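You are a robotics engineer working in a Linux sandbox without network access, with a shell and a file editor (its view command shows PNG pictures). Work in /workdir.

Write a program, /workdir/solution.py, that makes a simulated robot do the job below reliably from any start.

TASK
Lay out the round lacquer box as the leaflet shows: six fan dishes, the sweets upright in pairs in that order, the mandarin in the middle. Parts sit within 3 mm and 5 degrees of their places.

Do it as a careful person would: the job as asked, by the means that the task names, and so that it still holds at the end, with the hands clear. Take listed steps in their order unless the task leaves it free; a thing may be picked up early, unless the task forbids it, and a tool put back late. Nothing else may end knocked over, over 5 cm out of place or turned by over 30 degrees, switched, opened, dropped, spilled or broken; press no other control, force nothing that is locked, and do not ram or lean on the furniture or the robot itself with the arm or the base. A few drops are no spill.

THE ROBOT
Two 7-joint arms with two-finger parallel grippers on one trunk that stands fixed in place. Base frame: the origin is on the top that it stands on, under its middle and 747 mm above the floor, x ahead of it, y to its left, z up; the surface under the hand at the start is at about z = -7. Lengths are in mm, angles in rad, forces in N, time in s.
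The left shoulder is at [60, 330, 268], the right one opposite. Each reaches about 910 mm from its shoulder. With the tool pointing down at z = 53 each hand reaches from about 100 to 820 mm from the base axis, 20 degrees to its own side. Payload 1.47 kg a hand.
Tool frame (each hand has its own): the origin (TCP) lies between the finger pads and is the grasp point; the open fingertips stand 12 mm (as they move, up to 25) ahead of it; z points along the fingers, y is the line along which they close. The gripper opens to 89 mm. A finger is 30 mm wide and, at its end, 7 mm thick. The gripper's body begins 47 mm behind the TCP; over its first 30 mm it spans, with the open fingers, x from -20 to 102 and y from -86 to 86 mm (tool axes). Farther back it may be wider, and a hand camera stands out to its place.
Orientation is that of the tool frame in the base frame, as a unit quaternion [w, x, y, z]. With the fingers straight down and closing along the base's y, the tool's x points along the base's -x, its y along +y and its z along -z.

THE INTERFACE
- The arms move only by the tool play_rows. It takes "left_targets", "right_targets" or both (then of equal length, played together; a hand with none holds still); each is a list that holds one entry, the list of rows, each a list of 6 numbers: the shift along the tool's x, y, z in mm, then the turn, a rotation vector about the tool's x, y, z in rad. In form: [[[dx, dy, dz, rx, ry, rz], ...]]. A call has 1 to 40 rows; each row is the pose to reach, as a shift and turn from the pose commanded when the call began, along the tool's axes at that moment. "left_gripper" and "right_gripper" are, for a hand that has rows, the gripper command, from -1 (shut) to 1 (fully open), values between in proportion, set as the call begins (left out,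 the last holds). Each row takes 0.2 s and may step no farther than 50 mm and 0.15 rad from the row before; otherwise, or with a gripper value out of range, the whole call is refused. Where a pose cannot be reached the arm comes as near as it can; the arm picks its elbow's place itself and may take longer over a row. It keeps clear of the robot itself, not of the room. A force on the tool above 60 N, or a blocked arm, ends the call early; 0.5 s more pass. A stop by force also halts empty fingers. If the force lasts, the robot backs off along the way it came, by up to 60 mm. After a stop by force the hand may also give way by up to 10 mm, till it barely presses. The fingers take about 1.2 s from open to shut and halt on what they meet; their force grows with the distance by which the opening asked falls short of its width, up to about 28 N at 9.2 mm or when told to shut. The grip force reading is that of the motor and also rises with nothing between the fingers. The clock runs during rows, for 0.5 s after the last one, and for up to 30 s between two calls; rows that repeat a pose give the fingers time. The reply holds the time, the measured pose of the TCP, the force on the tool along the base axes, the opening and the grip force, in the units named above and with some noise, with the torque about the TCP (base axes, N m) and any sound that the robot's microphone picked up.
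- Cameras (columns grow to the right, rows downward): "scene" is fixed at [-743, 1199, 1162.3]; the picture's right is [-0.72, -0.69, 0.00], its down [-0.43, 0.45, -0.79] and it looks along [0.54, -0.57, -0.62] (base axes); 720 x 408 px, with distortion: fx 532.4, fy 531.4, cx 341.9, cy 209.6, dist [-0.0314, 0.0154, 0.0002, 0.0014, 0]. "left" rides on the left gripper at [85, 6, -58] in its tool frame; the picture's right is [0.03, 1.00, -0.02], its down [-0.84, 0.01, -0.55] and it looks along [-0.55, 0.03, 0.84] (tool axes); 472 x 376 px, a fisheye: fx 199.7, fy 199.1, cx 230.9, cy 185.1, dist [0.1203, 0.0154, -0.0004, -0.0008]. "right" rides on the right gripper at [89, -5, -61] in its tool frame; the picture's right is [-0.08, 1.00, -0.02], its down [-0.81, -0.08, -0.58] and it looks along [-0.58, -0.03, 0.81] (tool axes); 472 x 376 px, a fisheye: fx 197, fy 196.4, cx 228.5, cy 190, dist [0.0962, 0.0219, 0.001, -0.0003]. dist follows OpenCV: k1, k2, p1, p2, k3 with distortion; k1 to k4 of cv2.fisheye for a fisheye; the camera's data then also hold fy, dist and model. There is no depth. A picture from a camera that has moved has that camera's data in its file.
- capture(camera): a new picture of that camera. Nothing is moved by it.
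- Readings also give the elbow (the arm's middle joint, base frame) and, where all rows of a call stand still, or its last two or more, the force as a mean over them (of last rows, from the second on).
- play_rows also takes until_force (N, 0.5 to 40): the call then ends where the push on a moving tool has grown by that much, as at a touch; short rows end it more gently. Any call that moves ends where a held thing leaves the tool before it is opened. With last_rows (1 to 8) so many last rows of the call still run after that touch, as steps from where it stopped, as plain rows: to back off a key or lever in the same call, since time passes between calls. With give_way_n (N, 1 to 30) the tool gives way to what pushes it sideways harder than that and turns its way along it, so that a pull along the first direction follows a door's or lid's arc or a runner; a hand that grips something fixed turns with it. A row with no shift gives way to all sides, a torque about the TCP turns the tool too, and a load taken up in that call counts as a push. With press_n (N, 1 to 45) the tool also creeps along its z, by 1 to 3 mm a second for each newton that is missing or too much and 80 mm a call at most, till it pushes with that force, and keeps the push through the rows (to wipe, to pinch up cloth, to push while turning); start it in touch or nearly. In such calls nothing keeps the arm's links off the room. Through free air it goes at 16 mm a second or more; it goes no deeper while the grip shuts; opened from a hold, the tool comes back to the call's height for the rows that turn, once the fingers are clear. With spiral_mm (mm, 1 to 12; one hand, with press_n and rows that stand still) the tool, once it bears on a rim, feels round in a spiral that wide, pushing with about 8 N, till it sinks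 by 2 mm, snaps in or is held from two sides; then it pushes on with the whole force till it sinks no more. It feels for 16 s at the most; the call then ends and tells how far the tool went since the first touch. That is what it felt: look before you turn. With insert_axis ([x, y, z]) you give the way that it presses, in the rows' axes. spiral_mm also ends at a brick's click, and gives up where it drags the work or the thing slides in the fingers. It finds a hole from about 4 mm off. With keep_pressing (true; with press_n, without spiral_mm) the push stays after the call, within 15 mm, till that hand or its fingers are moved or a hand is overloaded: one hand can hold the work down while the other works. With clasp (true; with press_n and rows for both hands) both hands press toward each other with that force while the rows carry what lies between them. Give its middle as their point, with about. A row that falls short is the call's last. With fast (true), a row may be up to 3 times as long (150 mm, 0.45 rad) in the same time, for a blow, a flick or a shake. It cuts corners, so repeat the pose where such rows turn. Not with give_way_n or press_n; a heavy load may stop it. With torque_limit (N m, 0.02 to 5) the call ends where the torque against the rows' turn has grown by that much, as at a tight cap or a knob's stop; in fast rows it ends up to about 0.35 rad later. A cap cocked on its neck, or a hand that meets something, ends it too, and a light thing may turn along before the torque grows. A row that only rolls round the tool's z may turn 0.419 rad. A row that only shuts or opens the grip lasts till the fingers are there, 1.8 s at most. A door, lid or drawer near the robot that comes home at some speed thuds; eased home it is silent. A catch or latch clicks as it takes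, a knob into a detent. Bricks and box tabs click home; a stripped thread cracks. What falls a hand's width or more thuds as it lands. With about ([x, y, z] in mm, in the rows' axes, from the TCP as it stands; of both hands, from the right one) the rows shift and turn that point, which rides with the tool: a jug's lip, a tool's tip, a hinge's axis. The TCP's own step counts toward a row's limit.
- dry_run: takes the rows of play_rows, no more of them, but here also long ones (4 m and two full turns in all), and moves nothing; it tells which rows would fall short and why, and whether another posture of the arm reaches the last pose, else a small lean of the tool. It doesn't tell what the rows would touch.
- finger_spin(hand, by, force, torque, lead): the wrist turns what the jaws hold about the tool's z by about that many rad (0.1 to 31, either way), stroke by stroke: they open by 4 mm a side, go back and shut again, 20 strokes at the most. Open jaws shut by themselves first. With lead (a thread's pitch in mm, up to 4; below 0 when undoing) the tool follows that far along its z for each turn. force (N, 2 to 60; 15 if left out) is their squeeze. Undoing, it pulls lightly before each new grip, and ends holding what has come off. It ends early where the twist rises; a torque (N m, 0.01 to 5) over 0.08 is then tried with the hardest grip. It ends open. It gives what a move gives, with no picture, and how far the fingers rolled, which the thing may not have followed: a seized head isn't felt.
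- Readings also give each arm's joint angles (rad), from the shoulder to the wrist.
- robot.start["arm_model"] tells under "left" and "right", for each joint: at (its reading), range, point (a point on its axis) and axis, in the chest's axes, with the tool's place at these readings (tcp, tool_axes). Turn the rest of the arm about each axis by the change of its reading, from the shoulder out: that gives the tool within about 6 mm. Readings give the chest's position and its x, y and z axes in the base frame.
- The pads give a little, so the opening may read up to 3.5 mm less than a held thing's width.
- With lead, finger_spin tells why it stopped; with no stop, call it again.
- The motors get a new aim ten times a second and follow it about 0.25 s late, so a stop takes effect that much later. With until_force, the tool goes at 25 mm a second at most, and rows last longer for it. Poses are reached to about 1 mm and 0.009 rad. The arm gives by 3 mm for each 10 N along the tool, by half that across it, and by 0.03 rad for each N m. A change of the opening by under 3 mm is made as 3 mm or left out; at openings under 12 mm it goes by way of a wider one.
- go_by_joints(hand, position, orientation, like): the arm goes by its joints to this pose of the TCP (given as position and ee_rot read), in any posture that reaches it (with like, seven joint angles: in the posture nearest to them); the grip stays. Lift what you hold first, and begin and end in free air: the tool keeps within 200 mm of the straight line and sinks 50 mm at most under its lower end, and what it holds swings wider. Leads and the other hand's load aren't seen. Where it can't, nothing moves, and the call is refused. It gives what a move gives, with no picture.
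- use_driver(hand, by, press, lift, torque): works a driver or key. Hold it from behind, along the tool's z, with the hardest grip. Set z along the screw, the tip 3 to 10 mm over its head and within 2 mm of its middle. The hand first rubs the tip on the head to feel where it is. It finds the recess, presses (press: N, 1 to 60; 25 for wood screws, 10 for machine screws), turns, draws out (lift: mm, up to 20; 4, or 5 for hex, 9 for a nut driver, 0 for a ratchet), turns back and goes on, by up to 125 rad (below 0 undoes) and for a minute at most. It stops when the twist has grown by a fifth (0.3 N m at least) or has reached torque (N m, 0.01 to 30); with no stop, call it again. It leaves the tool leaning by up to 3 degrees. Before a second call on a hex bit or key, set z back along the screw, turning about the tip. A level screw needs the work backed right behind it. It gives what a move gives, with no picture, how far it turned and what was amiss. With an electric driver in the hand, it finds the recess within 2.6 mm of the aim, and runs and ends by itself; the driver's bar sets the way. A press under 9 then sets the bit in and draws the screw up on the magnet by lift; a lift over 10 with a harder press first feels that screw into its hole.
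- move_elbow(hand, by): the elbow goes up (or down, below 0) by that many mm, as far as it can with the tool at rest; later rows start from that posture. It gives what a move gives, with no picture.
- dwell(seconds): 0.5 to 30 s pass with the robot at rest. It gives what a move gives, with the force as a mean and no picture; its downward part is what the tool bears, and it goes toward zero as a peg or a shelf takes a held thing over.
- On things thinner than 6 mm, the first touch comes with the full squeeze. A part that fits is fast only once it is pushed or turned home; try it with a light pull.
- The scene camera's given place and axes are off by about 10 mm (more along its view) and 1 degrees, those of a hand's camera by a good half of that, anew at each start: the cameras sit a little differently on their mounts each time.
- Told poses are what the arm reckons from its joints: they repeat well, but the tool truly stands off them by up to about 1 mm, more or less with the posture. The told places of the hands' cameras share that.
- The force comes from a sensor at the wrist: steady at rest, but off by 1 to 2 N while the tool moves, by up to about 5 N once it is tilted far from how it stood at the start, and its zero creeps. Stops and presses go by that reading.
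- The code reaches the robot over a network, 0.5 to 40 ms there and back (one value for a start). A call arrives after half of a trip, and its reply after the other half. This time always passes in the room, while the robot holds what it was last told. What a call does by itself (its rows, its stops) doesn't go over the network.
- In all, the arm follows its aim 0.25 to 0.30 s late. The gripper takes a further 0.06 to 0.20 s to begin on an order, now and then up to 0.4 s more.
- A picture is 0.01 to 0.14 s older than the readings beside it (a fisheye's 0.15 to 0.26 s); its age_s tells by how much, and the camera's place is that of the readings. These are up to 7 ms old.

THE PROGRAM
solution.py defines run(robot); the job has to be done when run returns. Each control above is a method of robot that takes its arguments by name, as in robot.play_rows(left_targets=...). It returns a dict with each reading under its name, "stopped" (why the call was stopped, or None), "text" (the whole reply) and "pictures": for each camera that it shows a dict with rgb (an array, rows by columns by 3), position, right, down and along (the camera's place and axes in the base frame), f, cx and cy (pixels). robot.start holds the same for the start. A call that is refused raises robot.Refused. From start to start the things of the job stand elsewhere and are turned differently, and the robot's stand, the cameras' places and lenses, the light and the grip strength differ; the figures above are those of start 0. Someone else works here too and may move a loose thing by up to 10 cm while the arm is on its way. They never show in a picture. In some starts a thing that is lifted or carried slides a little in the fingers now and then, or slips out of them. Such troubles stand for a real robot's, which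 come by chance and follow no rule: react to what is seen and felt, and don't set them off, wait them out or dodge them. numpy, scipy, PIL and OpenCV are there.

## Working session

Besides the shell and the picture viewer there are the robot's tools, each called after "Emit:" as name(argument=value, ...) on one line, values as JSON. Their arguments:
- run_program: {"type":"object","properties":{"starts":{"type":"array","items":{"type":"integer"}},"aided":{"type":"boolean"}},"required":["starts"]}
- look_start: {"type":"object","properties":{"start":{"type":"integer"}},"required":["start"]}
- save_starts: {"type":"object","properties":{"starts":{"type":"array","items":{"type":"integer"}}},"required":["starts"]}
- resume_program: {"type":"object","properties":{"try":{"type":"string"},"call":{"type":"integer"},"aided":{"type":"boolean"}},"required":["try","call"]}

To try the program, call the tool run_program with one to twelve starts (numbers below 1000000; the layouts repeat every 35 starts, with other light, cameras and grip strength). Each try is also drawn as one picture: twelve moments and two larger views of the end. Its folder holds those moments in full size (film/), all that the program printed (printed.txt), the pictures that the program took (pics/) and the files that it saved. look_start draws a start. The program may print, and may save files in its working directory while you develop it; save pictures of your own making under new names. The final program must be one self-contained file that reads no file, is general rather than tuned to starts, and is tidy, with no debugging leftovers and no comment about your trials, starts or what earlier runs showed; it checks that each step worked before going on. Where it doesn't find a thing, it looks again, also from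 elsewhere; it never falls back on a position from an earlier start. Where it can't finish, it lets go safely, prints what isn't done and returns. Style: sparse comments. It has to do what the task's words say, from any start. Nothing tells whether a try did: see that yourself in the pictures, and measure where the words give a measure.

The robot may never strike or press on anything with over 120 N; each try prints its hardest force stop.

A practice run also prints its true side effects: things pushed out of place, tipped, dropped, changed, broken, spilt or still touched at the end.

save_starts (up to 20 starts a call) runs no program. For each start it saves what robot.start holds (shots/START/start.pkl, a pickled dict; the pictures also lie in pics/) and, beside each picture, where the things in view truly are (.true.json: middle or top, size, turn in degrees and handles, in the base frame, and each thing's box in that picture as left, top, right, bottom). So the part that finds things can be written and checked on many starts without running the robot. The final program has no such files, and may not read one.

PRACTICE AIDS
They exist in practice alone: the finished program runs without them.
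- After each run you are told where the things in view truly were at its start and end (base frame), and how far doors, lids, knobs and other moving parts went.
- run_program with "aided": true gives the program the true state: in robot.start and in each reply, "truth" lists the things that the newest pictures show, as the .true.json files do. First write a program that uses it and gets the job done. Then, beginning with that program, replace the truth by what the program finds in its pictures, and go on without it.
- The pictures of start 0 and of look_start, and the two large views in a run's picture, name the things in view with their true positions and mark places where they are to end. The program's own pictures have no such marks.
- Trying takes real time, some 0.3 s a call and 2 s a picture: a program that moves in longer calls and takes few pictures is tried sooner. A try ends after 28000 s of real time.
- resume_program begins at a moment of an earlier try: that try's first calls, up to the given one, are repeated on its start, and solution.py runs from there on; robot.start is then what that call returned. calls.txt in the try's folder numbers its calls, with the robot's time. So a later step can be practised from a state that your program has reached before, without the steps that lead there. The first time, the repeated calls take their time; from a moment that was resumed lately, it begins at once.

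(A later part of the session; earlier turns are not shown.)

```bash
cd /workdir && cat src/a_shapes.py src/b_view.py src/c_fit.py
```

```text
"""Lay out the lacquer box: six fan dishes, the sweets in pairs, the mandarin in the middle.

Lengths are in mm. Heights count from the table top, which each hand finds by touch.
A pose is (x, y, z, roll, tilt): roll is the tool's yaw against the line from the arm's base,
tilt leans the tool about the line on which the fingers close, camera side up.
"""
import re
from contextlib import suppress
from dataclasses import dataclass, field, replace
from functools import cached_property
from itertools import product

import cv2
import numpy as np
from scipy import ndimage, optimize
from scipy.spatial.transform import Rotation

# Sizes for a box of radius 120; they are all scaled by the box as measured.
BOX_RADIUS, BOX_FLOOR, BOX_HEIGHT, DIVIDER_HEIGHT = 120.0, 8.0, 19.0, 16.0
RING_BEAD, RIM_BEAD, BEAD_HEIGHT = 47.7, 117.8, 19.7
DISH_INNER, DISH_OUTER, DISH_SIDE, DISH_WALL = 52.8, 111.5, 2.6, 3.8
DISH_MIDDLE, DISH_HEIGHT, DISH_FLOOR = 82.15, 22.3, 4.0
TRAY_FLOOR, TRAY_HEIGHT = 4.2, 13.0

# A finger is a flat plate with a rib on its back that begins a little above the tip.
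PLATE_HALF, PLATE_THICK, RIB_HALF, RIB_THICK, RIB_START = 15.0, 7.2, 7.5, 13.8, 8.2

# From the leaflet: one pair to a dish, anticlockwise from the dish on the right.
SWEETS = ("sesame ball", "green tea ball", "cocoa cookie", "rose coconut ball", "almond cookie", "taro swirl puff")
PAIR_RADIUS, PAIR_ANGLE = 85.3, np.radians(13)
PLACES = {"dish": [(cell,) for cell in range(6)],
          **{kind: [(cell, -1), (cell, 1)] for cell, kind in enumerate(SWEETS)},
          "mandarin": [()]}

# Against white: log(red / green), log(blue / green), log(green), and how far each may stray.
COLOURS = {
    "sesame ball": ((0.20, -0.72, -0.25), (0.08, 0.22, 0.35)),
    "green tea ball": ((-0.25, -0.58, -0.27), (0.08, 0.22, 0.35)),
    "cocoa cookie": ((0.55, -0.68, -1.25), (0.11, 0.35, 0.40)),
    "rose coconut ball": ((0.41, 0.16, -0.39), (0.10, 0.11, 0.35)),
    "almond cookie": ((0.05, -0.15, -0.03), (0.04, 0.06, 0.30)),
    "taro swirl puff": ((0.27, 0.56, -0.71), (0.09, 0.13, 0.35)),
    "mandarin": ((0.50, -1.25, -0.15), (0.13, 0.45, 0.40)),
}

# The brightness of a cookie's cracked top varies by more percent than this, that of its underside by less.
ROUGHNESS = {"cocoa cookie": 3.4, "almond cookie": 1.4}

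SIXTH = np.pi / 3
UP = np.array([0.0, 0.0, 1.0])


class Trouble(Exception):
    """A step did not work out."""


def unit(angle):
    angle = np.asarray(angle, float)
    return np.stack([np.cos(angle), np.sin(angle), np.zeros_like(angle)], -1)


def turned(points, angle):
    x, y, z = np.moveaxis(np.asarray(points, float), -1, 0)
    c, s = np.cos(angle), np.sin(angle)
    return np.stack(np.broadcast_arrays(c * x - s * y, s * x + c * y, z), -1)


def bearing(offset):
    return np.arctan2(offset[..., 1], offset[..., 0])


def span(offset):
    return np.hypot(offset[..., 0], offset[..., 1])


def wrapped(angle, period=2 * np.pi):
    return (angle + period / 2) % period - period / 2


def excess(value):
    return np.maximum(value, 0)


def normalised(vectors):
    return vectors / (np.linalg.norm(vectors, axis=-1, keepdims=True) + 1e-12)


def lattice(*axes):
    return np.stack(np.meshgrid(*axes, indexing="ij"), -1).astype(float)


def leaning(up):
    """The shortest turn that takes the vertical to `up`."""
    return cv2.Rodrigues(np.arctan2(span(up), up[2]) * unit(bearing(up) + np.pi / 2))[0]


CIRCLE = unit(np.linspace(0, 2 * np.pi, 72, endpoint=False))


@dataclass(frozen=True)
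class Round:
    """Looks like a cylinder about the height `waist`, its edges rounded by `fillet`.

    It is `width` wide to fingers that reach down to `grip_height`.
    """
    radius: float
    height: float
    waist: float
    fillet: float
    width: float
    grip_height: float
    squeeze: float

    def reach(self, along):
        """How far it extends from its middle, in a direction with this component along its axis."""
        core, across = self.height - self.waist - self.fillet, np.sqrt(excess(1 - along ** 2))
        touch = np.maximum(along, (core - self.waist) / self.fillet)
        return ((self.radius - self.fillet) * across + core * np.abs(along)
                + self.fillet * (touch * along + np.sqrt(excess(1 - touch ** 2)) * across))


BALL = Round(16.0, 27.3, 11.3, 16.0, 30.0, 10.5, 2.0)
COOKIE = Round(15.3, 16.4, 8.2, 2.5, 32.0, 8.6, 2.0)
MANDARIN = Round(26.5, 47.0, 23.5, 23.5, 53.0, 17.0, 4.0)
BALL_AT_RIM = 25.2


def dish_distance(points):
    """Signed level distance from a dish's outer faces, for unscaled points in its own frame."""
    x, y = points[..., 0] + DISH_MIDDLE, np.abs(points[..., 1])
    radius = np.hypot(x, y)
    side = y * np.cos(SIXTH / 2) - x * np.sin(SIXTH / 2) + DISH_SIDE
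    return np.maximum(np.maximum(radius - DISH_OUTER, DISH_INNER - radius), side)


def dish_rim():
    """Points along the middle of the top of a dish's walls, with their outward normals."""
    half = DISH_WALL / 2
    points, normals = [], []
    for radius, sign, count in ((DISH_OUTER - half, 1, 31), (DISH_INNER + half, -1, 14)):
        end = SIXTH / 2 - (DISH_SIDE + half + 3) / radius
        out = unit(np.linspace(-end, end, count))
        points.append(radius * out)
        normals.append(sign * out)
    for sign in (1, -1):
        out = unit(sign * (SIXTH / 2 + np.pi / 2))
        along = np.linspace(DISH_INNER + 5, DISH_OUTER - 5, 19)[:, None]
        points.append(along * unit(sign * SIXTH / 2) - (DISH_SIDE + half) * out)
        normals.append(np.tile(out, (19, 1)))
    return np.concatenate(points) + [-DISH_MIDDLE, 0, DISH_HEIGHT], np.concatenate(normals)


RIM_POINTS, RIM_NORMALS = dish_rim()


@dataclass(eq=False)
class Thing:
    """A part of the set. `at` is the middle of its foot; a dish's `yaw` points at its long wall.

    One that has fallen may also be tipped about its `middle`, so that its axis is `up`.
    """
    kind: str
    at: np.ndarray
    scale: float
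    yaw: float = 0.0
    place: tuple = None
    belief: float = 1.0
    corrections: int = 0
    up: np.ndarray = field(default_factory=UP.copy)

    @property
    def extent(self):
        return 65.0 if self.kind == "dish" else self.shape.radius * self.scale

    @property
    def shape(self):
        return MANDARIN if self.kind == "mandarin" else COOKIE if "cookie" in self.kind else BALL

    @property
    def middle(self):
        return self.at + self.scale * (DISH_HEIGHT if self.kind == "dish" else self.shape.waist) * UP

    @property
    def tipped(self):
        return self.up[2] < 1

    def tip(self, points):
        """Where points of the upright part are as it lies."""
        return self.middle + (points - self.middle) @ leaning(self.up).T

    def distance(self, points):
        if self.tipped:
            points = self.middle + (points - self.middle) @ leaning(self.up)
        local = turned(points - self.at, -self.yaw) / self.scale
        z = local[..., 2]
        if self.kind == "dish":
            level = dish_distance(local)
            cavity = np.minimum(-level - DISH_WALL, z - DISH_FLOOR)
            gap = np.maximum(np.maximum(level, z - DISH_HEIGHT), cavity)
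        else:
            shape = self.shape
            gap = np.hypot(excess(span(local) - shape.radius + shape.fillet),
                           excess(z - shape.height + shape.fillet)) - shape.fillet
        return self.scale * np.maximum(gap, -z)


@dataclass(eq=False)
class Box:
    """`at` is the middle of its foot; `yaw` points at the place of the first dish."""
    at: np.ndarray
    yaw: float
    scale: float
    extent = 130.0

    def place(self, key):
        """The part that belongs at a place: (cell,) is a dish, (cell, side) a sweet, () the mandarin."""
        if not key:
            return Thing("mandarin", self.at + self.scale * BOX_FLOOR * UP, self.scale, 0.0, key)
        yaw = self.yaw + key[0] * SIXTH
        if len(key) == 1:
            at = DISH_MIDDLE * unit(yaw) + BOX_FLOOR * UP
            return Thing("dish", self.at + self.scale * at, self.scale, yaw, key)
        yaw += key[1] * PAIR_ANGLE
        at = PAIR_RADIUS * unit(yaw) + (BOX_FLOOR + DISH_FLOOR) * UP
        return Thing(SWEETS[key[0]], self.at + self.scale * at, self.scale, yaw, key)

    def distance(self, points):
        local = (points - self.at) / self.scale
        walls = np.minimum(np.abs(span(local) - RING_BEAD), np.abs(span(local) - RIM_BEAD + 1)) - 3.3
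        return self.scale * np.maximum(walls, local[..., 2] - BOX_HEIGHT)


@dataclass(eq=False)
class Tray:
    at: np.ndarray
    yaw: float
    scale: float
    half_size: np.ndarray
    extent = 200.0

    def level_gap(self, points):
        return (np.abs(turned(points - self.at, -self.yaw)[..., :2]) - self.half_size).max(-1)

    def distance(self, points):
        return np.maximum(np.abs(self.level_gap(points) + 3.5) - 3.5, points[..., 2] - TRAY_HEIGHT * self.scale)


def nearest_gap(bodies, points, cap=30.0):
    gap = np.full(points.shape[:-1], cap)
    for body in bodies:
        near = span(points - body.at) < cap + body.extent
        gap[near] = np.minimum(gap[near], body.distance(points[near]))
    return gap


def stand_gap(points, side=0):
    """Distance from the arms' columns and foot plates, the mast, and the shoulder of the arm not on `side`."""
    x, y, z = np.moveaxis(points, -1, 0)
    column = np.hypot(x - 60, np.abs(y) - 330) - 62 - (y * side < 0) * np.clip(z - 130, 0, 48)
    plate = np.maximum(np.maximum(np.abs(x - 55) - 87, np.abs(np.abs(y) - 330) - 65), z - 10)
    return np.minimum(np.minimum(column, plate), np.hypot(x, y) - 52)


def tip_ahead(opening):
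    """How far the fingertips stand ahead of the TCP; the fingers swing on 55 mm links."""
    return np.sqrt(55.0 ** 2 - (opening / 2 - 8.95) ** 2) - 30.0


def gripper_parts(opening):
    """The gripper as convex clouds of points in the tool frame: both fingers, their links, the body."""
    tip, half = tip_ahead(opening), opening / 2
    ends, faces = [-PLATE_HALF, PLATE_HALF], [half, half + PLATE_THICK]
    finger = [lattice(np.linspace(*ends, 17), faces, [tip]),
              lattice(ends, np.linspace(*faces, 4), tip - np.array([0, 2, 4, 6, 8, 11, 15, 20, 28, 40])),
              lattice(np.linspace(-RIB_HALF, RIB_HALF, 5), half + np.linspace(9, RIB_THICK, 3), [tip - RIB_START]),
              lattice([-RIB_HALF, 0, RIB_HALF], [half + RIB_THICK], tip - np.array([14, 20, 30, 40]))]
    link = [lattice([-17, 17], [half - 2, half + 22], [tip - 40]), lattice([-17, 17], [15, 62], [-65, -80])]
    body = [lattice([-20, 22], np.linspace(-55, 55, 7), [-47, -77])]
    finger, link, body = (np.concatenate([grid.reshape(-1, 3) for grid in part]) for part in (finger, link, body))
    return [finger, finger * [1, -1, 1], link, link * [1, -1, 1], body]


def hand_bulk(opening):
    """Points on all of the hand but its fingers, with the camera and the wrist."""
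    knuckles = lattice([-20, 20], np.array([-1, 1]) * (62 + 0.27 * opening), [-47, -77])
    camera = lattice([45, 68, 102], [-25, 0, 25], [-47, -75])
    wrist = 52 * CIRCLE[::6] + np.array([-95, -150, -210, -270])[:, None, None] * UP
    return np.concatenate([part.reshape(-1, 3) for part in gripper_parts(opening)[2:] + [knuckles, camera, wrist]])


def camera_place(picture):
    u, _, v = np.linalg.svd(np.array([picture["right"], picture["down"], picture["along"]], float).T)
    return np.array(picture["position"], float), u @ v


def chroma_of(rgb):
    """log(red / green), log(blue / green) and log(green) at each pixel."""
    level = np.log(cv2.GaussianBlur(rgb, (0, 0), 0.8) + 10)
    return np.dstack([level[..., 0] - level[..., 1], level[..., 2] - level[..., 1], level[..., 1]])


class View:
    """A picture from a hand's fisheye camera, with the camera's place corrected for its mount."""

    def __init__(self, picture, hand):
        self.hand, self.opening = hand, hand.opening
        self.rgb = picture["rgb"].astype(np.float32)
        self.focal = np.array([picture["f"], picture["fy"]])
        self.centre = np.array([picture["cx"], picture["cy"]])
        self.lens = np.r_[np.asarray(picture["dist"], float)[::-1], 1]
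        self.told = camera_place(picture)
        self.correct(hand.mount_error)

    def correct(self, error):
        position, axes = self.told[0] - self.hand.table * UP, self.told[1]
        self.tool_axes = axes @ self.hand.mount[1].T
        self.tool = position - self.tool_axes @ self.hand.mount[0]
        self.position = position + axes @ error[:3]
        self.axes = axes @ Rotation.from_rotvec(error[3:]).as_matrix()
        self.__dict__.pop("unhidden", None)

    def pixels(self, points):
        local = (points - self.position) @ self.axes
        across = span(local) + 1e-9
        angle = np.minimum(np.arctan2(across, local[..., 2]), 1.7)
        stretch = angle * np.polyval(self.lens, angle ** 2) / across
        return local[..., :2] * stretch[..., None] * self.focal + self.centre

    def sample(self, image, points):
        pixels = self.pixels(points).astype(np.float32)
        flat = np.resize(pixels, (pixels.size // 2048 + 1, 1024, 2))
        values = cv2.remap(image, flat, None, cv2.INTER_LINEAR).reshape(-1, *image.shape[2:])
        return values[:pixels.size // 2].reshape(pixels.shape[:-1] + image.shape[2:])

    def sees(self, points, past=()):
        """Whether points are in the picture, hidden neither by the gripper nor by the bodies `past`."""
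        between_fingers = (np.abs((points - self.tool) @ self.tool_axes) < [60, self.opening / 2 - 0.5, 60]).all(-1)
        seen = (self.sample(self.unhidden, points) > 0.99) | between_fingers & (self.opening > 15)
        if past:
            sight = points[:, None] + np.arange(3.0, 90, 3)[:, None] * normalised(self.position - points)[:, None]
            seen &= nearest_gap(past, sight, cap=2.0).min(1) > 0.8
        return seen

    def steepness(self, points):
        """Cosine of the angle between the vertical and the line of sight."""
        return normalised(self.position - points)[..., 2]

    def worth(self, at):
        """How good the view is of a small thing at this place."""
        return self.sees(at + 20 * CIRCLE[::6]).mean() * (self.steepness(at) / np.linalg.norm(self.position - at) * 300) ** 2

    @cached_property
    def unhidden(self):
        hidden = np.ones(self.rgb.shape[:2], np.uint8)
        cv2.circle(hidden, np.round(self.centre).astype(int), 228, 0, -1)
        for part in gripper_parts(self.opening):
            pixels = self.pixels(self.tool + part @ self.tool_axes.T)
            cv2.fillConvexPoly(hidden, cv2.convexHull(np.round(pixels).astype(np.int32)), 1)
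        return 1 - cv2.dilate(hidden, np.ones((5, 5), np.uint8), borderValue=1).astype(np.float32)

    @cached_property
    def chroma(self):
        return chroma_of(self.rgb)

    @cached_property
    def plain_chroma(self):
        """The chroma without light specks, such as seeds and sprinkles."""
        return chroma_of(cv2.morphologyEx(self.rgb, cv2.MORPH_OPEN, cv2.getStructuringElement(cv2.MORPH_ELLIPSE, (5, 5))))

    def colour(self, points):
        """The chroma at points, against that of the table's wood, which takes out the camera's cast."""
        return self.sample(self.chroma, points) - np.r_[self.hand.wood, 0].astype(np.float32)


def best_views(views, at, count=2):
    return sorted(views, key=lambda view: -view.worth(at))[:count]


STEP = 0.25
GOLD, BROWN, CREAM = np.array([[0.0, 1.0, -0.6], [-0.3, 1.0, -1.0], [0.8, 0.7, -0.9]])
DIVIDER_RADII = np.linspace(58, 106, 10)


def profiles(view, image, points, normals, length):
    """The image along each normal."""
    steps = np.arange(-round(length / STEP), round(length / STEP) + 1) * STEP
    line = points[:, None] + steps[:, None] * normals[:, None]
    return ndimage.gaussian_filter1d(view.sample(image, line), 1.5, axis=1)


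def peaks(response):
    index = response[:, 1:-1].argmax(1) + 1
    before, top, after = (response[np.arange(len(response)), index + k] for k in (-1, 0, 1))
    shift = np.clip((before - after) / (2 * np.minimum(before + after - 2 * top, -1e-6)), -1, 1)
    return (index + shift - response.shape[1] // 2) * STEP, np.where(top >= np.maximum(before, after), top, 0)


def line_tracer(tints, flank=3.0):
    """Finds where a thin line crosses each normal that is stronger in its tint than both its sides."""
    def trace(view, points, normals, reach):
        colours = profiles(view, view.rgb, points, normals, reach + flank)
        level, k = (colours * np.reshape(tints, (-1, 1, 3))).sum(2), round(flank / STEP)
        left, middle, right = level[:, :-2 * k], level[:, k:-k], level[:, 2 * k:]
        shift, strength = peaks(middle - (left + right) / 4 - np.maximum(left, right) / 2)
        return shift, True, strength > 3
    return trace


def trace_edge(view, points, normals, reach, flank=2.5):
    """Finds where round a closed outline a thing's own colour has given way to that of its background."""
    colours = profiles(view, view.plain_chroma, points, normals, reach + flank)
    seen = view.sees(points + np.linspace(-1, 1, 5)[:, None, None] * (reach + flank) * normals).all(0)
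    k, weights = round(flank / STEP), seen[:, None, None] + 1e-6
    colours, weights = (ndimage.gaussian_filter1d(a, 2, axis=0, mode="wrap") for a in (colours * weights, weights))
    colours = colours / weights * [1, 1, 0.2]
    colours -= colours[:, -k:].mean(1, keepdims=True)
    change = colours[:, :k].mean(1, keepdims=True)
    own = (colours * change).sum(2) / ((change ** 2).sum(2) + 1e-9)
    return np.clip((own - 0.35) / 0.3, -0.5, 0.5).sum(1) * STEP, seen, np.linalg.norm(change[:, 0], axis=1) > 0.03


def fit_outline(views, outline, trace, start, spread, reaches, past=()):
    """Fit `outline(values, view)` to what `trace` finds across it, in ever narrower bands.

    Returns the values and the share of the points in view that agree with them.
    """
    values, spread = np.array(start, float), np.array(spread, float)
    for reach in reaches:
        marks, in_view = [], 0
        for view in views:
            points, normals, tangents = outline(values, view)
            shift, seen, found = trace(view, points, normals, reach)
            seen = seen & view.sees(points, past)
            planes = normalised(np.cross(points + shift[:, None] * normals - view.position, tangents))
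            marks.append((seen & found, planes[seen & found] @ view.axes))
            in_view += seen.sum()

        def misses(trial):
            parts = []
            for view, (used, planes) in zip(views, marks):
                rays = normalised(outline(trial, view)[0][used] - view.position) @ view.axes
                parts.append(view.focal[0] * (rays * planes).sum(1))
            return np.concatenate(parts + [0.5 * (trial - start) / spread])

        result = optimize.least_squares(misses, values, loss="cauchy", f_scale=0.25 * reach, x_scale=spread,
                                        ftol=1e-5, max_nfev=25)
        values = result.x
    pixel = np.mean([np.linalg.norm(outline(values, view)[0].mean(0) - view.position) / view.focal[0] for view in views])
    agree = np.abs(result.fun[:-len(values)]) < max(1.0, 0.8 / pixel)
    return values, agree.sum() / max(in_view, len(points) / 4)


def box_lines(box, dishes=()):
    """The beads, dividers and dish rims of the box, unscaled in its own frame: points, normals, tints."""
    lines = [(radius * CIRCLE + BEAD_HEIGHT * UP, CIRCLE, GOLD) for radius in (RING_BEAD, RIM_BEAD)]
    filled = [dish.place[0] for dish in dishes]
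    for cell in range(6):
        if cell not in filled and (cell + 1) % 6 not in filled:
            out = np.tile(unit((cell + 0.5) * SIXTH), (len(DIVIDER_RADII), 1))
            lines.append((DIVIDER_RADII[:, None] * out + (BOX_FLOOR + DIVIDER_HEIGHT) / 2 * UP, np.cross(UP, out), BROWN))
    for dish in dishes:
        at, yaw = turned(dish.at - box.at, -box.yaw) / box.scale, dish.yaw - box.yaw
        lines.append((at + turned(RIM_POINTS[::2], yaw), turned(RIM_NORMALS[::2], yaw), CREAM))
    return [np.concatenate([np.broadcast_to(line[k], line[0].shape) for line in lines]) for k in range(3)]


def posed_lines(points, normals, at, yaw, scale):
    normals = turned(normals, yaw)
    return at + scale * turned(points, yaw), normals, np.cross(UP, normals)


def fit_mount(views, error, box, height_spread, reaches):
    """Fit the error of the camera's mount together with the empty box, seen with the wrist rolled."""
    points, normals, tints = box_lines(box)

    def outline(values, view):
        view.correct(values[:6])
        return posed_lines(points, normals, values[6:9], *values[9:])

    start = np.r_[error, box.at, box.yaw, box.scale]
    spread = np.r_[[6.0] * 3, [0.01] * 3, 10, 10, height_spread, 0.1, 0.05]
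    values, share = fit_outline(views, outline, line_tracer(tints), start, spread, reaches)
    for view in views:
        view.correct(values[:6])
    return values[:6], Box(values[6:9], *values[9:]), share


def fit_box(views, box, lines, past=(), reaches=(3, 2)):
    points, normals, tints = lines

    def outline(values, view):
        return posed_lines(points, normals, values[:3], values[3], box.scale)

    values, share = fit_outline(views, outline, line_tracer(tints), np.r_[box.at, box.yaw], [3, 3, 0.3, 0.02], reaches, past)
    return Box(values[:3], values[3], box.scale), share


def seek_box(views, box, lines, turns, past=()):
    """Fits from a rough place and from several turns, as one wall is easily taken for the next."""
    at = fit_box(views, box, lines, past, (10, 6, 4))[0].at
    return [fit_box(views, Box(at, box.yaw + turn, box.scale), lines, past, (4, 3, 2)) for turn in np.radians(turns)]


def best_fit(fits):
    return max(fits, key=lambda fit: fit[1])


def fit_dish(views, dish, past=(), reaches=(6, 3.5, 2.5), fallen=False):
    """The dish as fitted to the bright top of its walls. A fallen one may lie at any height and slant."""
    def posed(values):
        if fallen:
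            return replace(dish, at=values[[0, 1, 3]], yaw=values[2], up=normalised(np.r_[values[4:], 1]))
        return replace(dish, at=np.r_[values[:2], dish.at[2]], yaw=values[2])

    def outline(values, view):
        trial = posed(values)
        points, normals, tangents = posed_lines(RIM_POINTS, RIM_NORMALS, trial.at, trial.yaw, dish.scale)
        return trial.tip(points), normals, tangents

    start, spread = np.array([[*dish.at[:2], dish.yaw, dish.at[2], *dish.up[:2]], [8, 8, 0.15, 8, 0.2, 0.2]])[:, :6 if fallen else 3]
    values, share = fit_outline(views, outline, line_tracer(CREAM), start, spread, reaches, past)
    return posed(values), share


def silhouette(thing, view):
    """The outline of a round thing as a view sees it, relative to the thing's foot."""
    shape = thing.shape
    towards = view.position - thing.at - thing.scale * shape.waist * UP
    lean = thing.scale * shape.radius / np.linalg.norm(towards)
    across = normalised(np.cross(towards, view.axes[:, 1]))
    ring = CIRCLE[:, :2] @ [across, normalised(np.cross(towards, across))]
    normals = np.sqrt(1 - lean ** 2) * ring + lean * normalised(towards)
    points = shape.fillet * normals + (shape.radius - shape.fillet) * normalised(normals * [1, 1, 0])
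    points[:, 2] += shape.waist + (shape.height - shape.waist - shape.fillet) * np.sign(normals[:, 2])
    return thing.scale * points, normals, np.cross(towards, normals)


def fit_round(views, thing, past=(), reaches=(5, 3, 2.5), spread=(8, 8, 0.02)):
    shapes = {view: silhouette(thing, view) for view in views}

    def outline(values, view):
        points, normals, tangents = shapes[view]
        return values[:3] + points + values[3] * normals, normals, tangents

    values, share = fit_outline(views, outline, trace_edge, np.r_[thing.at, 0], np.r_[spread, 0.3], reaches, past)
    return replace(thing, at=values[:3]), share


def all_axes(step):
    return np.array([np.sin(lean) * unit(turn) + np.cos(lean) * UP for lean in np.linspace(0.01, np.pi, round(np.pi / step) + 1)
                     for turn in np.linspace(0, 2 * np.pi, 1 + round(2 * np.pi * np.sin(lean) / step), endpoint=False)])


def fit_fallen(views, thing, past, axes):
    """A round thing at any height, with that one of the axes which suits its outlines best."""
    scale, middle, shape = thing.scale, thing.middle, thing.shape
    rings, edges, seen, found = [], [], [], []
    for view in views:
        ring = CIRCLE @ leaning(normalised(view.position - middle)).T
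        shift, in_view, distinct = trace_edge(view, middle + scale * (shape.radius - 2.5) * ring, ring, 6.5)
        edge = (scale * (shape.radius - 2.5) + shift[:, None]) * ring
        for marks, mark in zip((rings, edges, seen, found), (ring, edge, in_view & view.sees(middle + edge, past), distinct)):
            marks.append(mark[::2])
    rings, used = np.array(rings), np.array(seen) & found
    beyond = edges @ np.swapaxes(rings, 1, 2) - scale * shape.reach(np.moveaxis(rings @ axes.T, 2, 0))[:, :, None]
    slopes, firmness = np.pad(rings, ((0, 0), (0, 0), (0, 1)), constant_values=1), np.diag([0.1, 0.1, 0.1, 20])
    changes = np.zeros((len(axes), 4, 1))
    for width in (3, 1.5, 0.8, 0.8):
        gaps = beyond - np.swapaxes(slopes @ changes[:, None], 2, 3)
        misses, slope = gaps.max(3)[:, used, None], slopes[np.arange(len(views))[:, None], gaps.argmax(3)][:, used]
        agree = 1 / (1 + (misses / width) ** 2)
        weighted = np.swapaxes(slope * agree ** 2, 1, 2)
        changes += np.linalg.solve(weighted @ slope + firmness, weighted @ misses - firmness @ changes)
    shares = agree.sum((1, 2)) / max(np.sum(seen), 60)
    return replace(thing, at=thing.at + changes[shares.argmax(), :3, 0], up=axes[shares.argmax()]), shares.max()


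def roughness(view, cookie, face):
    """How much the brightness varies over one face of a cookie, in percent."""
    grid = lattice(np.arange(-12, 12.1, 0.5), np.arange(-12, 12.1, 0.5), [COOKIE.waist])[:, :, 0]
    level = np.log(view.sample(view.rgb, cookie.middle + cookie.scale * grid @ leaning(face).T).sum(2) + 10)
    disc = span(grid) < 11
    fine, coarse = (blur(level * disc, sigma)[disc] / blur(disc, sigma)[disc] for sigma in (1.4, 6))
    return 100 * np.std(fine - coarse)


def top_face(views, cookie):
    """The cookie's axis, pointing out of the face that is the rougher one."""
    def rough(face):
        facing = [normalised(view.position - cookie.middle) @ face for view in views]
        return roughness(views[np.argmax(facing)], cookie, face) if max(facing) > 0.35 else ROUGHNESS[cookie.kind]
    return max(cookie.up, -cookie.up, key=rough)


def lie_of_round(views, guesses, past, floor):
    """How a fallen round thing lies. A ball stands lowest when it is on its flat underside."""
    axes = all_axes(0.22)
    thing, share = best_fit(fit_fallen(views, guess, past, all_axes(0.6)) for guess in guesses)
    for _ in range(2):
        thing, share = fit_fallen(views, thing, past, axes)
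    if thing.shape is BALL and thing.at[2] > floor(thing.at) + 1.6:
        thing, _ = fit_fallen(views, thing, past, axes[axes[:, 2] < 0.7])
    elif thing.shape is not COOKIE or abs(thing.up[2]) > 0.95:
        thing, _ = fit_fallen(views, thing, past, UP[None])
    return replace(thing, up=top_face(views, thing)) if thing.shape is COOKIE else thing, share


def lie_of_dish(views, guesses, past):
    dish, share = best_fit(fit_dish(views, guess, past, (9, 6, 4, 2.5), fallen=True) for guess in guesses)
    return replace(dish, up=UP) if span(dish.up) < 0.05 else dish, share
```

```bash
cd /workdir && cat src/d_find.py src/e_hand.py
```

```text
CELL = 4.0
TABLE_LOW, TABLE_HIGH = np.array([-100.0, -1100.0]), np.array([800.0, 900.0])


def level_grid(height, low=TABLE_LOW, high=TABLE_HIGH, step=CELL):
    return lattice(np.arange(low[0], high[0], step), np.arange(low[1], high[1], step), [height])[:, :, 0]


def on_map(table_map, points):
    cells = np.moveaxis((points[..., :2] - TABLE_LOW) / CELL, -1, 0)
    return ndimage.map_coordinates(table_map, cells.reshape(2, -1), order=1).reshape(cells.shape[1:])


def blur(image, sigma):
    return cv2.GaussianBlur(image.astype(np.float32), (0, 0), sigma)


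def patch(reach):
    steps = np.arange(-reach, reach + 1)
    return lattice(steps, steps, [0])[:, :, 0]


def mean_over(image, weights):
    return cv2.filter2D(image.astype(np.float32), -1, (weights / weights.sum()).astype(np.float32))


def summits(score, apart, least):
    """The cells at which a score peaks, best first."""
    tops = cv2.dilate(score, (span(patch(apart)) <= apart).astype(np.uint8))
    return sorted(map(tuple, np.argwhere((score == tops) & (score > least))), key=lambda cell: -score[cell])


def find_box(views, scale=1.0):
    """Where the table shows a red rim with a red middle, or None."""
    grid = level_grid(0.7 * BOX_HEIGHT)
    red = weight = 0
    for view in views:
        trust = view.sees(grid) * view.steepness(grid) ** 6
        red, weight = red + trust * (view.sample(view.chroma, grid)[..., 0] > 0.7), weight + trust
    red, radius = red / (weight + 0.003), span(patch(40)) * CELL / scale
    score = mean_over(red, radius < 42) + mean_over(red, abs(radius - 113) < 5) - 2 * mean_over(red, abs(radius - 135) < 9)
    cells = summits(score, 30, 0.6)
    return grid[cells[0]] * [1, 1, 0] if cells else None


def box_spots(views, box, lines):
    """The places near its old one at which the lines of the box stand out most."""
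    grid, votes = level_grid(0, box.at - 130, box.at + 130, 2.5), 0
    points, across, _ = posed_lines(*lines[:2], 0, box.yaw, box.scale)
    for view, (point, normal, tint) in product(views, list(zip(points, across, lines[2]))[::2]):
        left, middle, right = (view.sample(view.rgb, grid + point + k * normal) @ tint for k in (-4, 0, 4))
        votes = votes + np.clip(middle - np.maximum(left, right), 0, 15)
    return [grid[cell] for cell in summits(blur(votes, 0.7), 6, 0)[:3]]


def wood_chroma(views, box):
    around = box.at + np.array([140, 160, 180, 200])[:, None, None] * box.scale * CIRCLE
    seen = np.concatenate([view.sample(view.chroma, around)[view.sees(around)] for view in views])[:, :2]
    stray = span(seen - np.median(seen, 0))
    return np.median(seen[stray <= np.median(stray)], 0)


def unlike_wood(difference):
    """Wood in the shade is darker and more yellow, which counts for little."""
    paler, pinker, lighter = np.moveaxis(turned(difference, -2.05), -1, 0)
    return np.hypot(np.maximum(paler, -paler / 3), pinker) + 0.2 * excess(lighter - 0.1) + excess(-0.6 - lighter)


def against_wood(view, grid):
    """The picture laid flat: its colour less that of the wood nearby, and how far to trust it."""
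    trust = view.sees(grid) * excess(view.steepness(grid)) ** 6
    colour = view.colour(grid)
    coarse = blur(colour, 1)[::2, ::2]
    wood = coarse * [0, 0, 1]
    for _ in range(10):
        bare = ndimage.binary_erosion((trust[::2, ::2] > 0.002) & (unlike_wood(coarse - wood) < 0.065))[..., None]
        wood = blur(coarse * bare, 10) / (blur(bare, 10)[..., None] + [0.002, 0.002, 1e-5])
        wood = (blur(coarse * bare, 3) + 0.03 * wood) / (blur(bare, 3)[..., None] + 0.03)
    return colour - cv2.resize(wood, colour.shape[1::-1]), trust


def wood_seen(views, grid):
    """Where each view shows wood, and where they do on the whole."""
    differences, trusts = zip(*(against_wood(view, grid) for view in views))
    woods = unlike_wood(np.array(differences)) < 0.11
    return woods, ((woods * trusts).sum(0) + 6e-5) / (sum(trusts) + 1e-4)


def largest_patch(mask):
    patches, _ = ndimage.label(ndimage.binary_opening(mask, span(patch(2)) <= 2))
    return patches == np.bincount(patches[patches > 0], minlength=2).argmax()


def find_tray(views, box):
    """The largest patch near the box that has wood along four square sides, or None."""
    grid = level_grid(TRAY_HEIGHT * box.scale)
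    wood = wood_seen(views, grid)[1]
    wood[(span(grid - box.at) < BOX_RADIUS * box.scale + 4) | (stand_gap(grid * [1, 1, 0]) < 6)] = 0.6
    depth = CELL * ndimage.distance_transform_edt(~largest_patch(wood > 0.5))
    steps, best = np.arange(40.0, 230), (1.6, None)
    for cell in summits(blur(depth, 5) * (depth < 135) * (span(grid - box.at) < 550), 25, 55):
        for yaw in np.radians(np.arange(-45, 45, 0.75)):
            lines = turned(lattice(steps, np.arange(-72, 73, 6), [0])[:, :, 0], yaw + np.pi / 2 * np.arange(4)[:, None, None])
            shares = on_map(wood, grid[cell] + lines).mean(2)
            edges = shares[:, 6:] - np.maximum.accumulate(shares, 1)[:, :-6]
            if edges.max(1).sum() > best[0] and edges.max(1).min() > 0.15:
                ahead, behind = steps[edges.argmax(1) + 3].reshape(2, 2)
                at = grid[cell] * [1, 1, 0] + turned(np.r_[ahead - behind, 0] / 2, yaw)
                best = edges.max(1).sum(), Tray(at, yaw, box.scale, (ahead + behind) / 2)
    return best[1]


def height_limit(ground):
    """How high things can be that hide the table: wide ones are boards that lean back, the others are small."""
    row = np.arange(len(ground))[:, None]
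    front, back = np.maximum.accumulate(ground * row), np.logical_or.accumulate(ground[::-1])[::-1]
    hidden = ~ground & (front > 0)
    board = ndimage.binary_dilation(ndimage.binary_opening(hidden, np.ones((1, 50))), iterations=12, mask=hidden)
    radius = CELL * ndimage.maximum_filter(ndimage.distance_transform_edt(hidden & back), 13)
    return np.where(board, 12 + 1.9 * CELL * (row - front), np.clip(4.5 * radius - 10, 0, 115) * hidden)


class Room:
    """Distances from whatever else stands about. Space is free where a view sees table or set through it."""
    STEP, TOP = 8.0, 296.0

    def __init__(self, views, covered):
        table = level_grid(0)
        (woods, wood), covered = wood_seen(views, table), covered(table, 12)
        ground = largest_patch((wood > 0.5) | covered)
        grid = level_grid(0, step=self.STEP)[:, :, None] + np.arange(0, self.TOP, self.STEP)[:, None] * UP
        taken = grid[..., 2] < on_map(height_limit(ground), grid)
        for view, wood in zip(views, woods):
            bare = (wood & ground | covered) & view.sees(table)
            behind = view.position + (grid - view.position) * view.position[2] / (view.position[2] - grid[..., 2:])
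            taken &= on_map(bare.astype(np.float32), behind) < 0.8
        self.field = self.STEP * (ndimage.distance_transform_edt(~taken) - ndimage.distance_transform_edt(taken))

    def gap(self, points):
        cells = (points - np.r_[TABLE_LOW, 0]).reshape(-1, 3).T / self.STEP
        gap = ndimage.map_coordinates(self.field, cells, order=1, mode="nearest").reshape(points.shape[:-1])
        return np.maximum(gap, points[..., 2] - self.TOP)


def find_dishes(views, scale, covered, wanted):
    """Fan-shaped white patches with wood or known things all round them, where `wanted` holds; best first."""
    grid = level_grid(0.6 * DISH_HEIGHT * scale)
    colours, trusts = map(np.array, zip(*(against_wood(view, grid) for view in views)))
    whites = np.clip((colours[..., 1] - colours[..., 0]) / 0.16, 0, 1) * (colours[..., 0] < 0.1)
    maps = np.array([np.where(colours[..., 2] > -0.45, whites, 0.2), np.clip(unlike_wood(colours) / 0.1 - 0.3, 0, 1)])
    white, other = ((maps * trusts ** 1.5).sum(1) + 1e-4) / ((trusts ** 1.5).sum(0) + 3e-4) * ~covered(grid)
    yaws, scores = np.radians(np.arange(0, 360, 6)), []
    for yaw in yaws:
        distance = dish_distance(turned(patch(24) * CELL / scale, -yaw))
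        scores.append(mean_over(white, np.clip(-distance - 1, 0, 4)) - mean_over(other, np.clip(distance, 0, 4) * excess(26 - distance)))
    scores, dishes = np.dstack(scores), []
    for cell in summits(scores.max(2) * wanted(grid), 12, 0.4)[:8]:
        near = tuple(slice(max(index - 5, 0), index + 6) for index in cell)
        by_yaw, fits = scores[near].max((0, 1)), []
        for k in np.flatnonzero((by_yaw == ndimage.maximum_filter(by_yaw, 7, mode="wrap")) & (by_yaw > by_yaw.max() - 0.1)):
            guess = Thing("dish", grid[near].reshape(-1, 3)[scores[near][..., k].argmax()] * [1, 1, 0], scale, yaws[k])
            dish, share = fit_dish(best_views(views, guess.at), guess, reaches=(9, 6, 4, 3))
            fits.append(replace(dish if share > 0.3 else guess, belief=by_yaw[k] + 0.3 * share))
        dishes.append(max(fits, key=lambda dish: dish.belief))
    return sorted(dishes, key=lambda dish: -dish.belief)


def rim_spots(views, scale, around, reach, known):
    """Places at which the bright lines of a rim suggest a further dish, which may lie on other things."""
    yaws, found = np.radians(np.arange(0, 360, 6)), []
    rims = [excess(3 - np.abs(dish_distance(turned(patch(34) * 2 / scale, -yaw)) + DISH_WALL / 2)) for yaw in yaws]
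    for height in (0, 9, 18, 27):
        grid = level_grid(height + DISH_HEIGHT * scale, around - reach - 60, around + reach + 60, 2.0)
        lines = [cv2.morphologyEx(blur(view.sample(view.rgb, grid) @ CREAM, 0.6), cv2.MORPH_TOPHAT, np.ones((5, 5))) for view in views]
        seen = np.array([view.sees(grid) for view in views])
        lines = (np.clip(lines, 0, 12) * seen).sum(0) / np.maximum(seen.sum(0), 1)
        for dish in known:
            eye = views[0].position
            rim = eye + (grid - eye) * (eye - dish.middle)[2] / (eye - grid)[..., 2:]
            lines = np.where(dish.distance(rim) < 3, np.minimum(lines, 3), lines)
        scores = np.dstack([mean_over(lines, rim) for rim in rims])
        found += [Thing("dish", grid[cell] - DISH_HEIGHT * scale * UP, scale, yaws[scores[cell].argmax()])
                  for cell in summits(scores.max(2) * (span(grid - around) < reach), 10, 4)[:3]]
    return found


def round_spots(views, shape, scale, low, high, wanted):
    """Places at which something of this shape's size stands out all round, best first."""
    grid = level_grid(scale * (shape.waist + 2), low, high, scale * shape.radius / 6)
    total = weight = 0
    for view in views:
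        flat = blur(view.colour(grid) * [1, 1, 0.5], 1)
        sides = []
        for out in CIRCLE[::6, :2]:
            inner, outer = (np.roll(flat, np.round(k * out).astype(int), (0, 1)) for k in (3.6, 8))
            sides.append(np.linalg.norm(inner - outer, axis=-1))
        trust = ndimage.minimum_filter(view.sees(grid), 11) * view.steepness(grid) ** 6
        total, weight = total + trust * np.sort(sides, 0)[1:5].mean(0), weight + trust
    score = blur(total / (weight + 0.01), 1) * wanted(grid).astype(np.float32)
    return [grid[cell] * [1, 1, 0] for cell in summits(score, 9, 0.035)[:40]]


def colours_of(views, thing):
    """The colour of a round thing and that of its background."""
    own, behind, weights = [], [], []
    for view in views:
        points, normals, _ = silhouette(thing, view)
        middle = thing.at + points.mean(0)
        inside = middle + np.array([0.2, 0.45, 0.65])[:, None, None] * (points - points.mean(0))
        inside, around = inside[view.sees(inside)], thing.at + points + 7 * normals
        around = view.colour(around[view.sees(around)]) if view.sees(around).sum() > 5 else None
        if len(inside) > 40 and around is not None:
            own.append(view.colour(inside).mean(0))
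            behind.append(np.median(around[around[:, 2] >= np.median(around[:, 2])], 0))
            weights.append(view.worth(middle) + 1e-6)
    if not weights:
        return np.full((2, 3), 9.0)
    return np.average([own, behind], 1, weights)


def colour_misfit(views, thing, white):
    """How far, in tolerances, a thing's colour is from that of its kind."""
    (own, behind), (mean, stray) = colours_of(views, thing), COLOURS[thing.kind]
    if span(behind[:2] - white) > 0.1:
        behind = np.r_[white, behind[2] + 0.15 if span(behind) < 0.3 else own[2] - mean[2]]
    return np.linalg.norm((own - behind - mean) / stray)


def contrast(views, thing):
    """The step in colour across a round thing's outline."""
    steps = [np.zeros((1, 3))]
    for view in views:
        points, normals, _ = silhouette(thing, view)
        inner, outer = thing.at + points - 2 * normals, thing.at + points + 2 * normals
        steps.append((view.colour(inner) - view.colour(outer))[view.sees(outer)])
    return np.linalg.norm(np.median(np.concatenate(steps), 0) * [1, 1, 0.4])


def find_rounds(views, kinds, scale, around, reach, floor, wanted, least=0.68):
    """For each spot that may be one of these kinds: the thing of each kind as it fits there."""
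    shapes = {Thing(kind, around, scale).shape: kind for kind in kinds}
    found = []
    for spot in round_spots(views, next(iter(shapes)), scale, around[:2] - reach, around[:2] + reach, wanted):
        fits = {shape: fit_round(best_views(views, spot), Thing(kind, spot + floor(spot) * UP, scale))
                for shape, kind in shapes.items()}
        if any(share > least and wanted(thing.at) for thing, share in fits.values()):
            fits = [fits[Thing(kind, spot, scale).shape] for kind in kinds]
            found.append([replace(thing, kind=kind, belief=share) for kind, (thing, share) in zip(kinds, fits)])
    return found


def unlikeness(views, thing, white):
    return colour_misfit(best_views(views, thing.at), thing, white) + 4 * (1 - thing.belief)


def name_rounds(views, found, white):
    """Share the kinds out among the spots, by colour and outline."""
    if not found:
        return []
    costs = np.array([[unlikeness(views, thing, white) for thing in fits] for fits in found])
    pairs = zip(*optimize.linear_sum_assignment(np.minimum(costs, 5)))
    return [found[spot][kind] for spot, kind in pairs if costs[spot, kind] < 5]




SHOULDER = np.array([60.0, 330.0, 268.0])
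FULLY_OPEN = 88.7
HIGH = 330.0


def tool_axes(yaw, tilt):
    yaw, tilt = np.broadcast_arrays(yaw, tilt)
    out, c, s = unit(yaw), np.cos(tilt)[..., None], np.sin(tilt)[..., None]
    return np.stack([s * UP - c * out, np.cross(UP, out), -s * out - c * UP], -1)


def raised(poses, by):
    return poses + np.asarray(by, float)[..., None] * [0, 0, 1, 0, 0]


def at_height(poses, height):
    return raised(poses, height - poses[..., 2])


class Hand:
    """One arm. Rows count from the pose last commanded, so that pose is tracked as `aim`."""

    def __init__(self, robot, name):
        self.robot, self.name = robot, name
        self.side = 1 if name == "left" else -1
        self.base = SHOULDER * [1, self.side, 0]
        self.table, self.wood, self.mount_error = -5.0, np.zeros(2), np.zeros(6)
        self.stalled = False
        self.read(robot.start)
        self.aim, self.aim_axes = self.position, self.axes
        position, axes = camera_place(robot.start["pictures"][name])
        self.mount = self.axes.T @ (position - self.position), self.axes.T @ axes
        self.rest = self.overhead(1.1, 400)

    def read(self, reply):
        self.position, self.force, self.joints, turn = (
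            np.array(reply[f"{self.name}_{key}"], float) for key in ("position", "force", "joint angles", "ee_rot"))
        self.axes = Rotation.from_quat(np.roll(turn, -1)).as_matrix()
        self.opening, self.grip = reply[f"{self.name}_width"], reply[f"{self.name}_finger_force"]
        self.clamps = self.grip > 8 and self.opening > 1.5
        return reply["stopped"]

    @property
    def pose(self):
        wrist = np.pi + self.side * self.joints[6]
        roll = wrist + wrapped(bearing(self.aim_axes[:, 1]) - np.pi / 2 - bearing(self.aim - self.base) - wrist)
        return np.r_[self.aim - self.table * UP, roll, np.arctan2(self.aim_axes[2, 0], -self.aim_axes[2, 2])]

    @property
    def contorted(self):
        return self.stalled or abs(self.joints[2]) > 1.4 or abs(self.joints[4]) > 1.5 or self.joints[5] < 0

    def yaw(self, poses):
        return bearing(poses[..., :3] - self.base) + poses[..., 3]

    def frame(self, poses):
        return tool_axes(self.yaw(poses), poses[..., 4])

    def carried(self, poses, points):
        """Where points of the tool frame are at each pose."""
        return poses[..., None, :3] + points @ np.swapaxes(self.frame(poses), -1, -2)

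    def poses(self, places, yaws, tilt):
        rolls = (yaws - bearing(places - self.base)) % (2 * np.pi)
        return np.concatenate([places, np.stack(np.broadcast_arrays(rolls, tilt), -1)], -1)

    def to_polar(self, poses):
        offset = poses[..., :3] - self.base
        return np.concatenate([np.stack([span(offset), bearing(offset)], -1), poses[..., 2:]], -1)

    def from_polar(self, polar):
        return np.concatenate([(self.base + polar[..., :1] * unit(polar[..., 1]))[..., :2], polar[..., 2:]], -1)

    def overhead(self, outward, radius):
        return self.from_polar(np.array([radius, self.side * outward, HIGH, np.pi, 0.25]))

    def between(self, start, end, shares):
        """Poses on the way from start to end, which bends round the arm's base."""
        start, end = self.to_polar(start)[..., None, :], self.to_polar(end)[..., None, :]
        return self.from_polar(start + np.reshape(shares, (-1, 1)) * (end - start))

    def effort(self, start, end, step=45.0):
        """How many rows the way takes at full speed."""
        start, end = self.to_polar(start), self.to_polar(end)
        out, round_, up, roll, tilt = np.moveaxis(end - start, -1, 0)
        length = np.sqrt(out ** 2 + (round_ * np.maximum(start[..., 0], end[..., 0])) ** 2 + up ** 2)
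        return np.maximum(length / step, np.hypot(round_ + roll, tilt) / 0.13)

    def strain(self, poses):
        """A cost that grows as the arm folds up, stretches out, runs out of roll or straightens its wrist."""
        ahead = self.frame(poses)[..., 2]
        flange = poses[..., :3] - 247 * ahead - self.base - SHOULDER * UP
        out, up = span(flange) - 76, flange[..., 2]
        reach = np.hypot(out, up)
        forearm = np.arctan2(up, out) - np.arccos(np.minimum((reach ** 2 + 186 ** 2) / (702 * reach), 1)) - 0.22
        ahead = turned(ahead, -bearing(flange))
        bend = ahead[..., 0] * np.sin(forearm) - ahead[..., 2] * np.cos(forearm) + np.abs(ahead[..., 1]) / 2
        overruns = ((139 - out) / 20, (146 - reach) / 5, (reach - 600) / 20, (np.abs(poses[..., 3] - np.pi) - 2.85) / 0.07, (0.22 - bend) / 0.15)
        return sum(excess(overrun) ** 2 for overrun in overruns)

    def rows(self, poses):
        """Poses as rows, with turns that run on smoothly beyond half a circle."""
        shifts = (poses[:, :3] + self.table * UP - self.aim) @ self.aim_axes
        turns = np.r_[np.zeros((1, 3)), Rotation.from_matrix(self.aim_axes.T @ self.frame(poses)).as_rotvec()]
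        for before, turn in zip(turns, turns[1:]):
            turn += 2 * np.pi * normalised(turn) * round((before - turn) @ normalised(turn) / (2 * np.pi))
        return np.c_[shifts, turns[1:]]

    def targets(self, rows):
        return {f"{self.name}_targets": [rows.tolist()]}

    def out_of_reach(self, path):
        """The first pose on a path that the arm would not reach, or None."""
        legs = [(a, b, self.effort(a, b)) for a, b in zip([self.pose] + path, path) if self.effort(a, b) > 0.01]
        stride = max(3.0, sum(effort for _, _, effort in legs) / (40 - len(legs)))
        poses = [self.between(a, b, np.linspace(0, 1, int(effort / stride) + 2)[1:]) for a, b, effort in legs]
        poses = np.concatenate(poses or [[self.pose]])
        rows = self.rows(poses)
        within_a_turn = np.logical_and.accumulate(np.linalg.norm(rows[:, 3:], axis=1) < 5.4)
        short = re.search(r"fall short: row (\d+)", self.robot.dry_run(**self.targets(rows[within_a_turn]))["text"])
        return poses[int(short[1]) - 1] if short else None

    def move(self, goal, step=45.0, **guard):
        """Ease over to a pose. Returns why the arm did not get there, or None."""
        effort = self.effort(self.pose, goal, step)
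        if effort > 22:
            return self.move(self.between(self.pose, goal, 0.5)[0], step, **guard) or self.move(goal, step, **guard)
        rows = np.arange(int(effort) + 3) + 0.5
        speeds = np.minimum(2, np.minimum(rows, rows[::-1]))
        poses = self.between(self.pose, goal, np.r_[np.cumsum(speeds) / speeds.sum(), 1])
        reply = self.robot.play_rows(**self.targets(self.rows(poses)), **guard)
        stopped = self.read(reply)
        self.aim, self.aim_axes = goal[:3] + self.table * UP, self.frame(goal)
        miss, twist = self.position - self.aim, Rotation.from_matrix(self.aim_axes.T @ self.axes).as_rotvec()
        if not stopped and np.linalg.norm(np.r_[miss, 100 * twist]) > (2.5 if "out of reach" in reply["text"] else 12):
            stopped, self.stalled = "the arm fell short", True
        trust = 1.0 if stopped else 0.4 if step <= 15 else 0.15
        self.aim, self.aim_axes = self.aim + trust * miss, self.aim_axes @ Rotation.from_rotvec(trust * twist).as_matrix()
        return stopped

    def follow(self, path, step=45.0):
        for start, goal in zip([self.pose] + path, path):
            stopped = self.effort(start, goal, 15.0) > 0.02 and self.move(goal, step)
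            if stopped:
                raise Trouble(stopped)

    def lower(self, goal, step, force=3.0):
        """Feel the way straight down to a pose. Returns how far above it the hand was stopped twice."""
        touch = np.inf
        while self.move(goal, step, until_force=force):
            self.aim, self.aim_axes = np.r_[goal[:2], self.position[2]], self.frame(goal)
            if touch - self.position[2] < 1:
                break
            touch = self.position[2]
        return self.position[2] - self.table - goal[2]

    def wait(self, **order):
        return self.read(self.robot.play_rows(**self.targets(np.zeros((2, 6))), **order))

    def open_to(self, opening):
        self.wait(**{f"{self.name}_gripper": float(np.clip(2 * opening / FULLY_OPEN - 1, -1, 1))})

    def settle_at(self, opening):
        """Set the jaws and wait till they are at rest: they bounce on soft things."""
        self.open_to(opening)
        for _ in range(5):
            before = self.opening
            if not self.wait() and abs(self.opening - before) < 0.5:
                break

    def feels_load(self):
        """Whether the jaws press on anything; a soft thing does not show in every reading."""
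        for _ in range(5):
            if self.grip < 0.25:
                self.wait()
        return self.grip >= 0.25

    def straighten(self):
        """Bring the elbow back over the line from the shoulder to the hand."""
        pose, self.stalled = self.to_polar(self.pose), False
        like = [-self.side * pose[1], -0.4, 0.0, 2.2, 0.0, 1.2, self.side * (pose[3] - np.pi)]
        turn = np.roll(Rotation.from_matrix(self.aim_axes).as_quat(), 1)
        self.read(self.robot.go_by_joints(hand=self.name, position=self.aim.tolist(), orientation=turn.tolist(),
                                          like=np.array(like).tolist()))

    def look(self):
        return View(self.robot.capture(camera=self.name)["pictures"][self.name], self)
```

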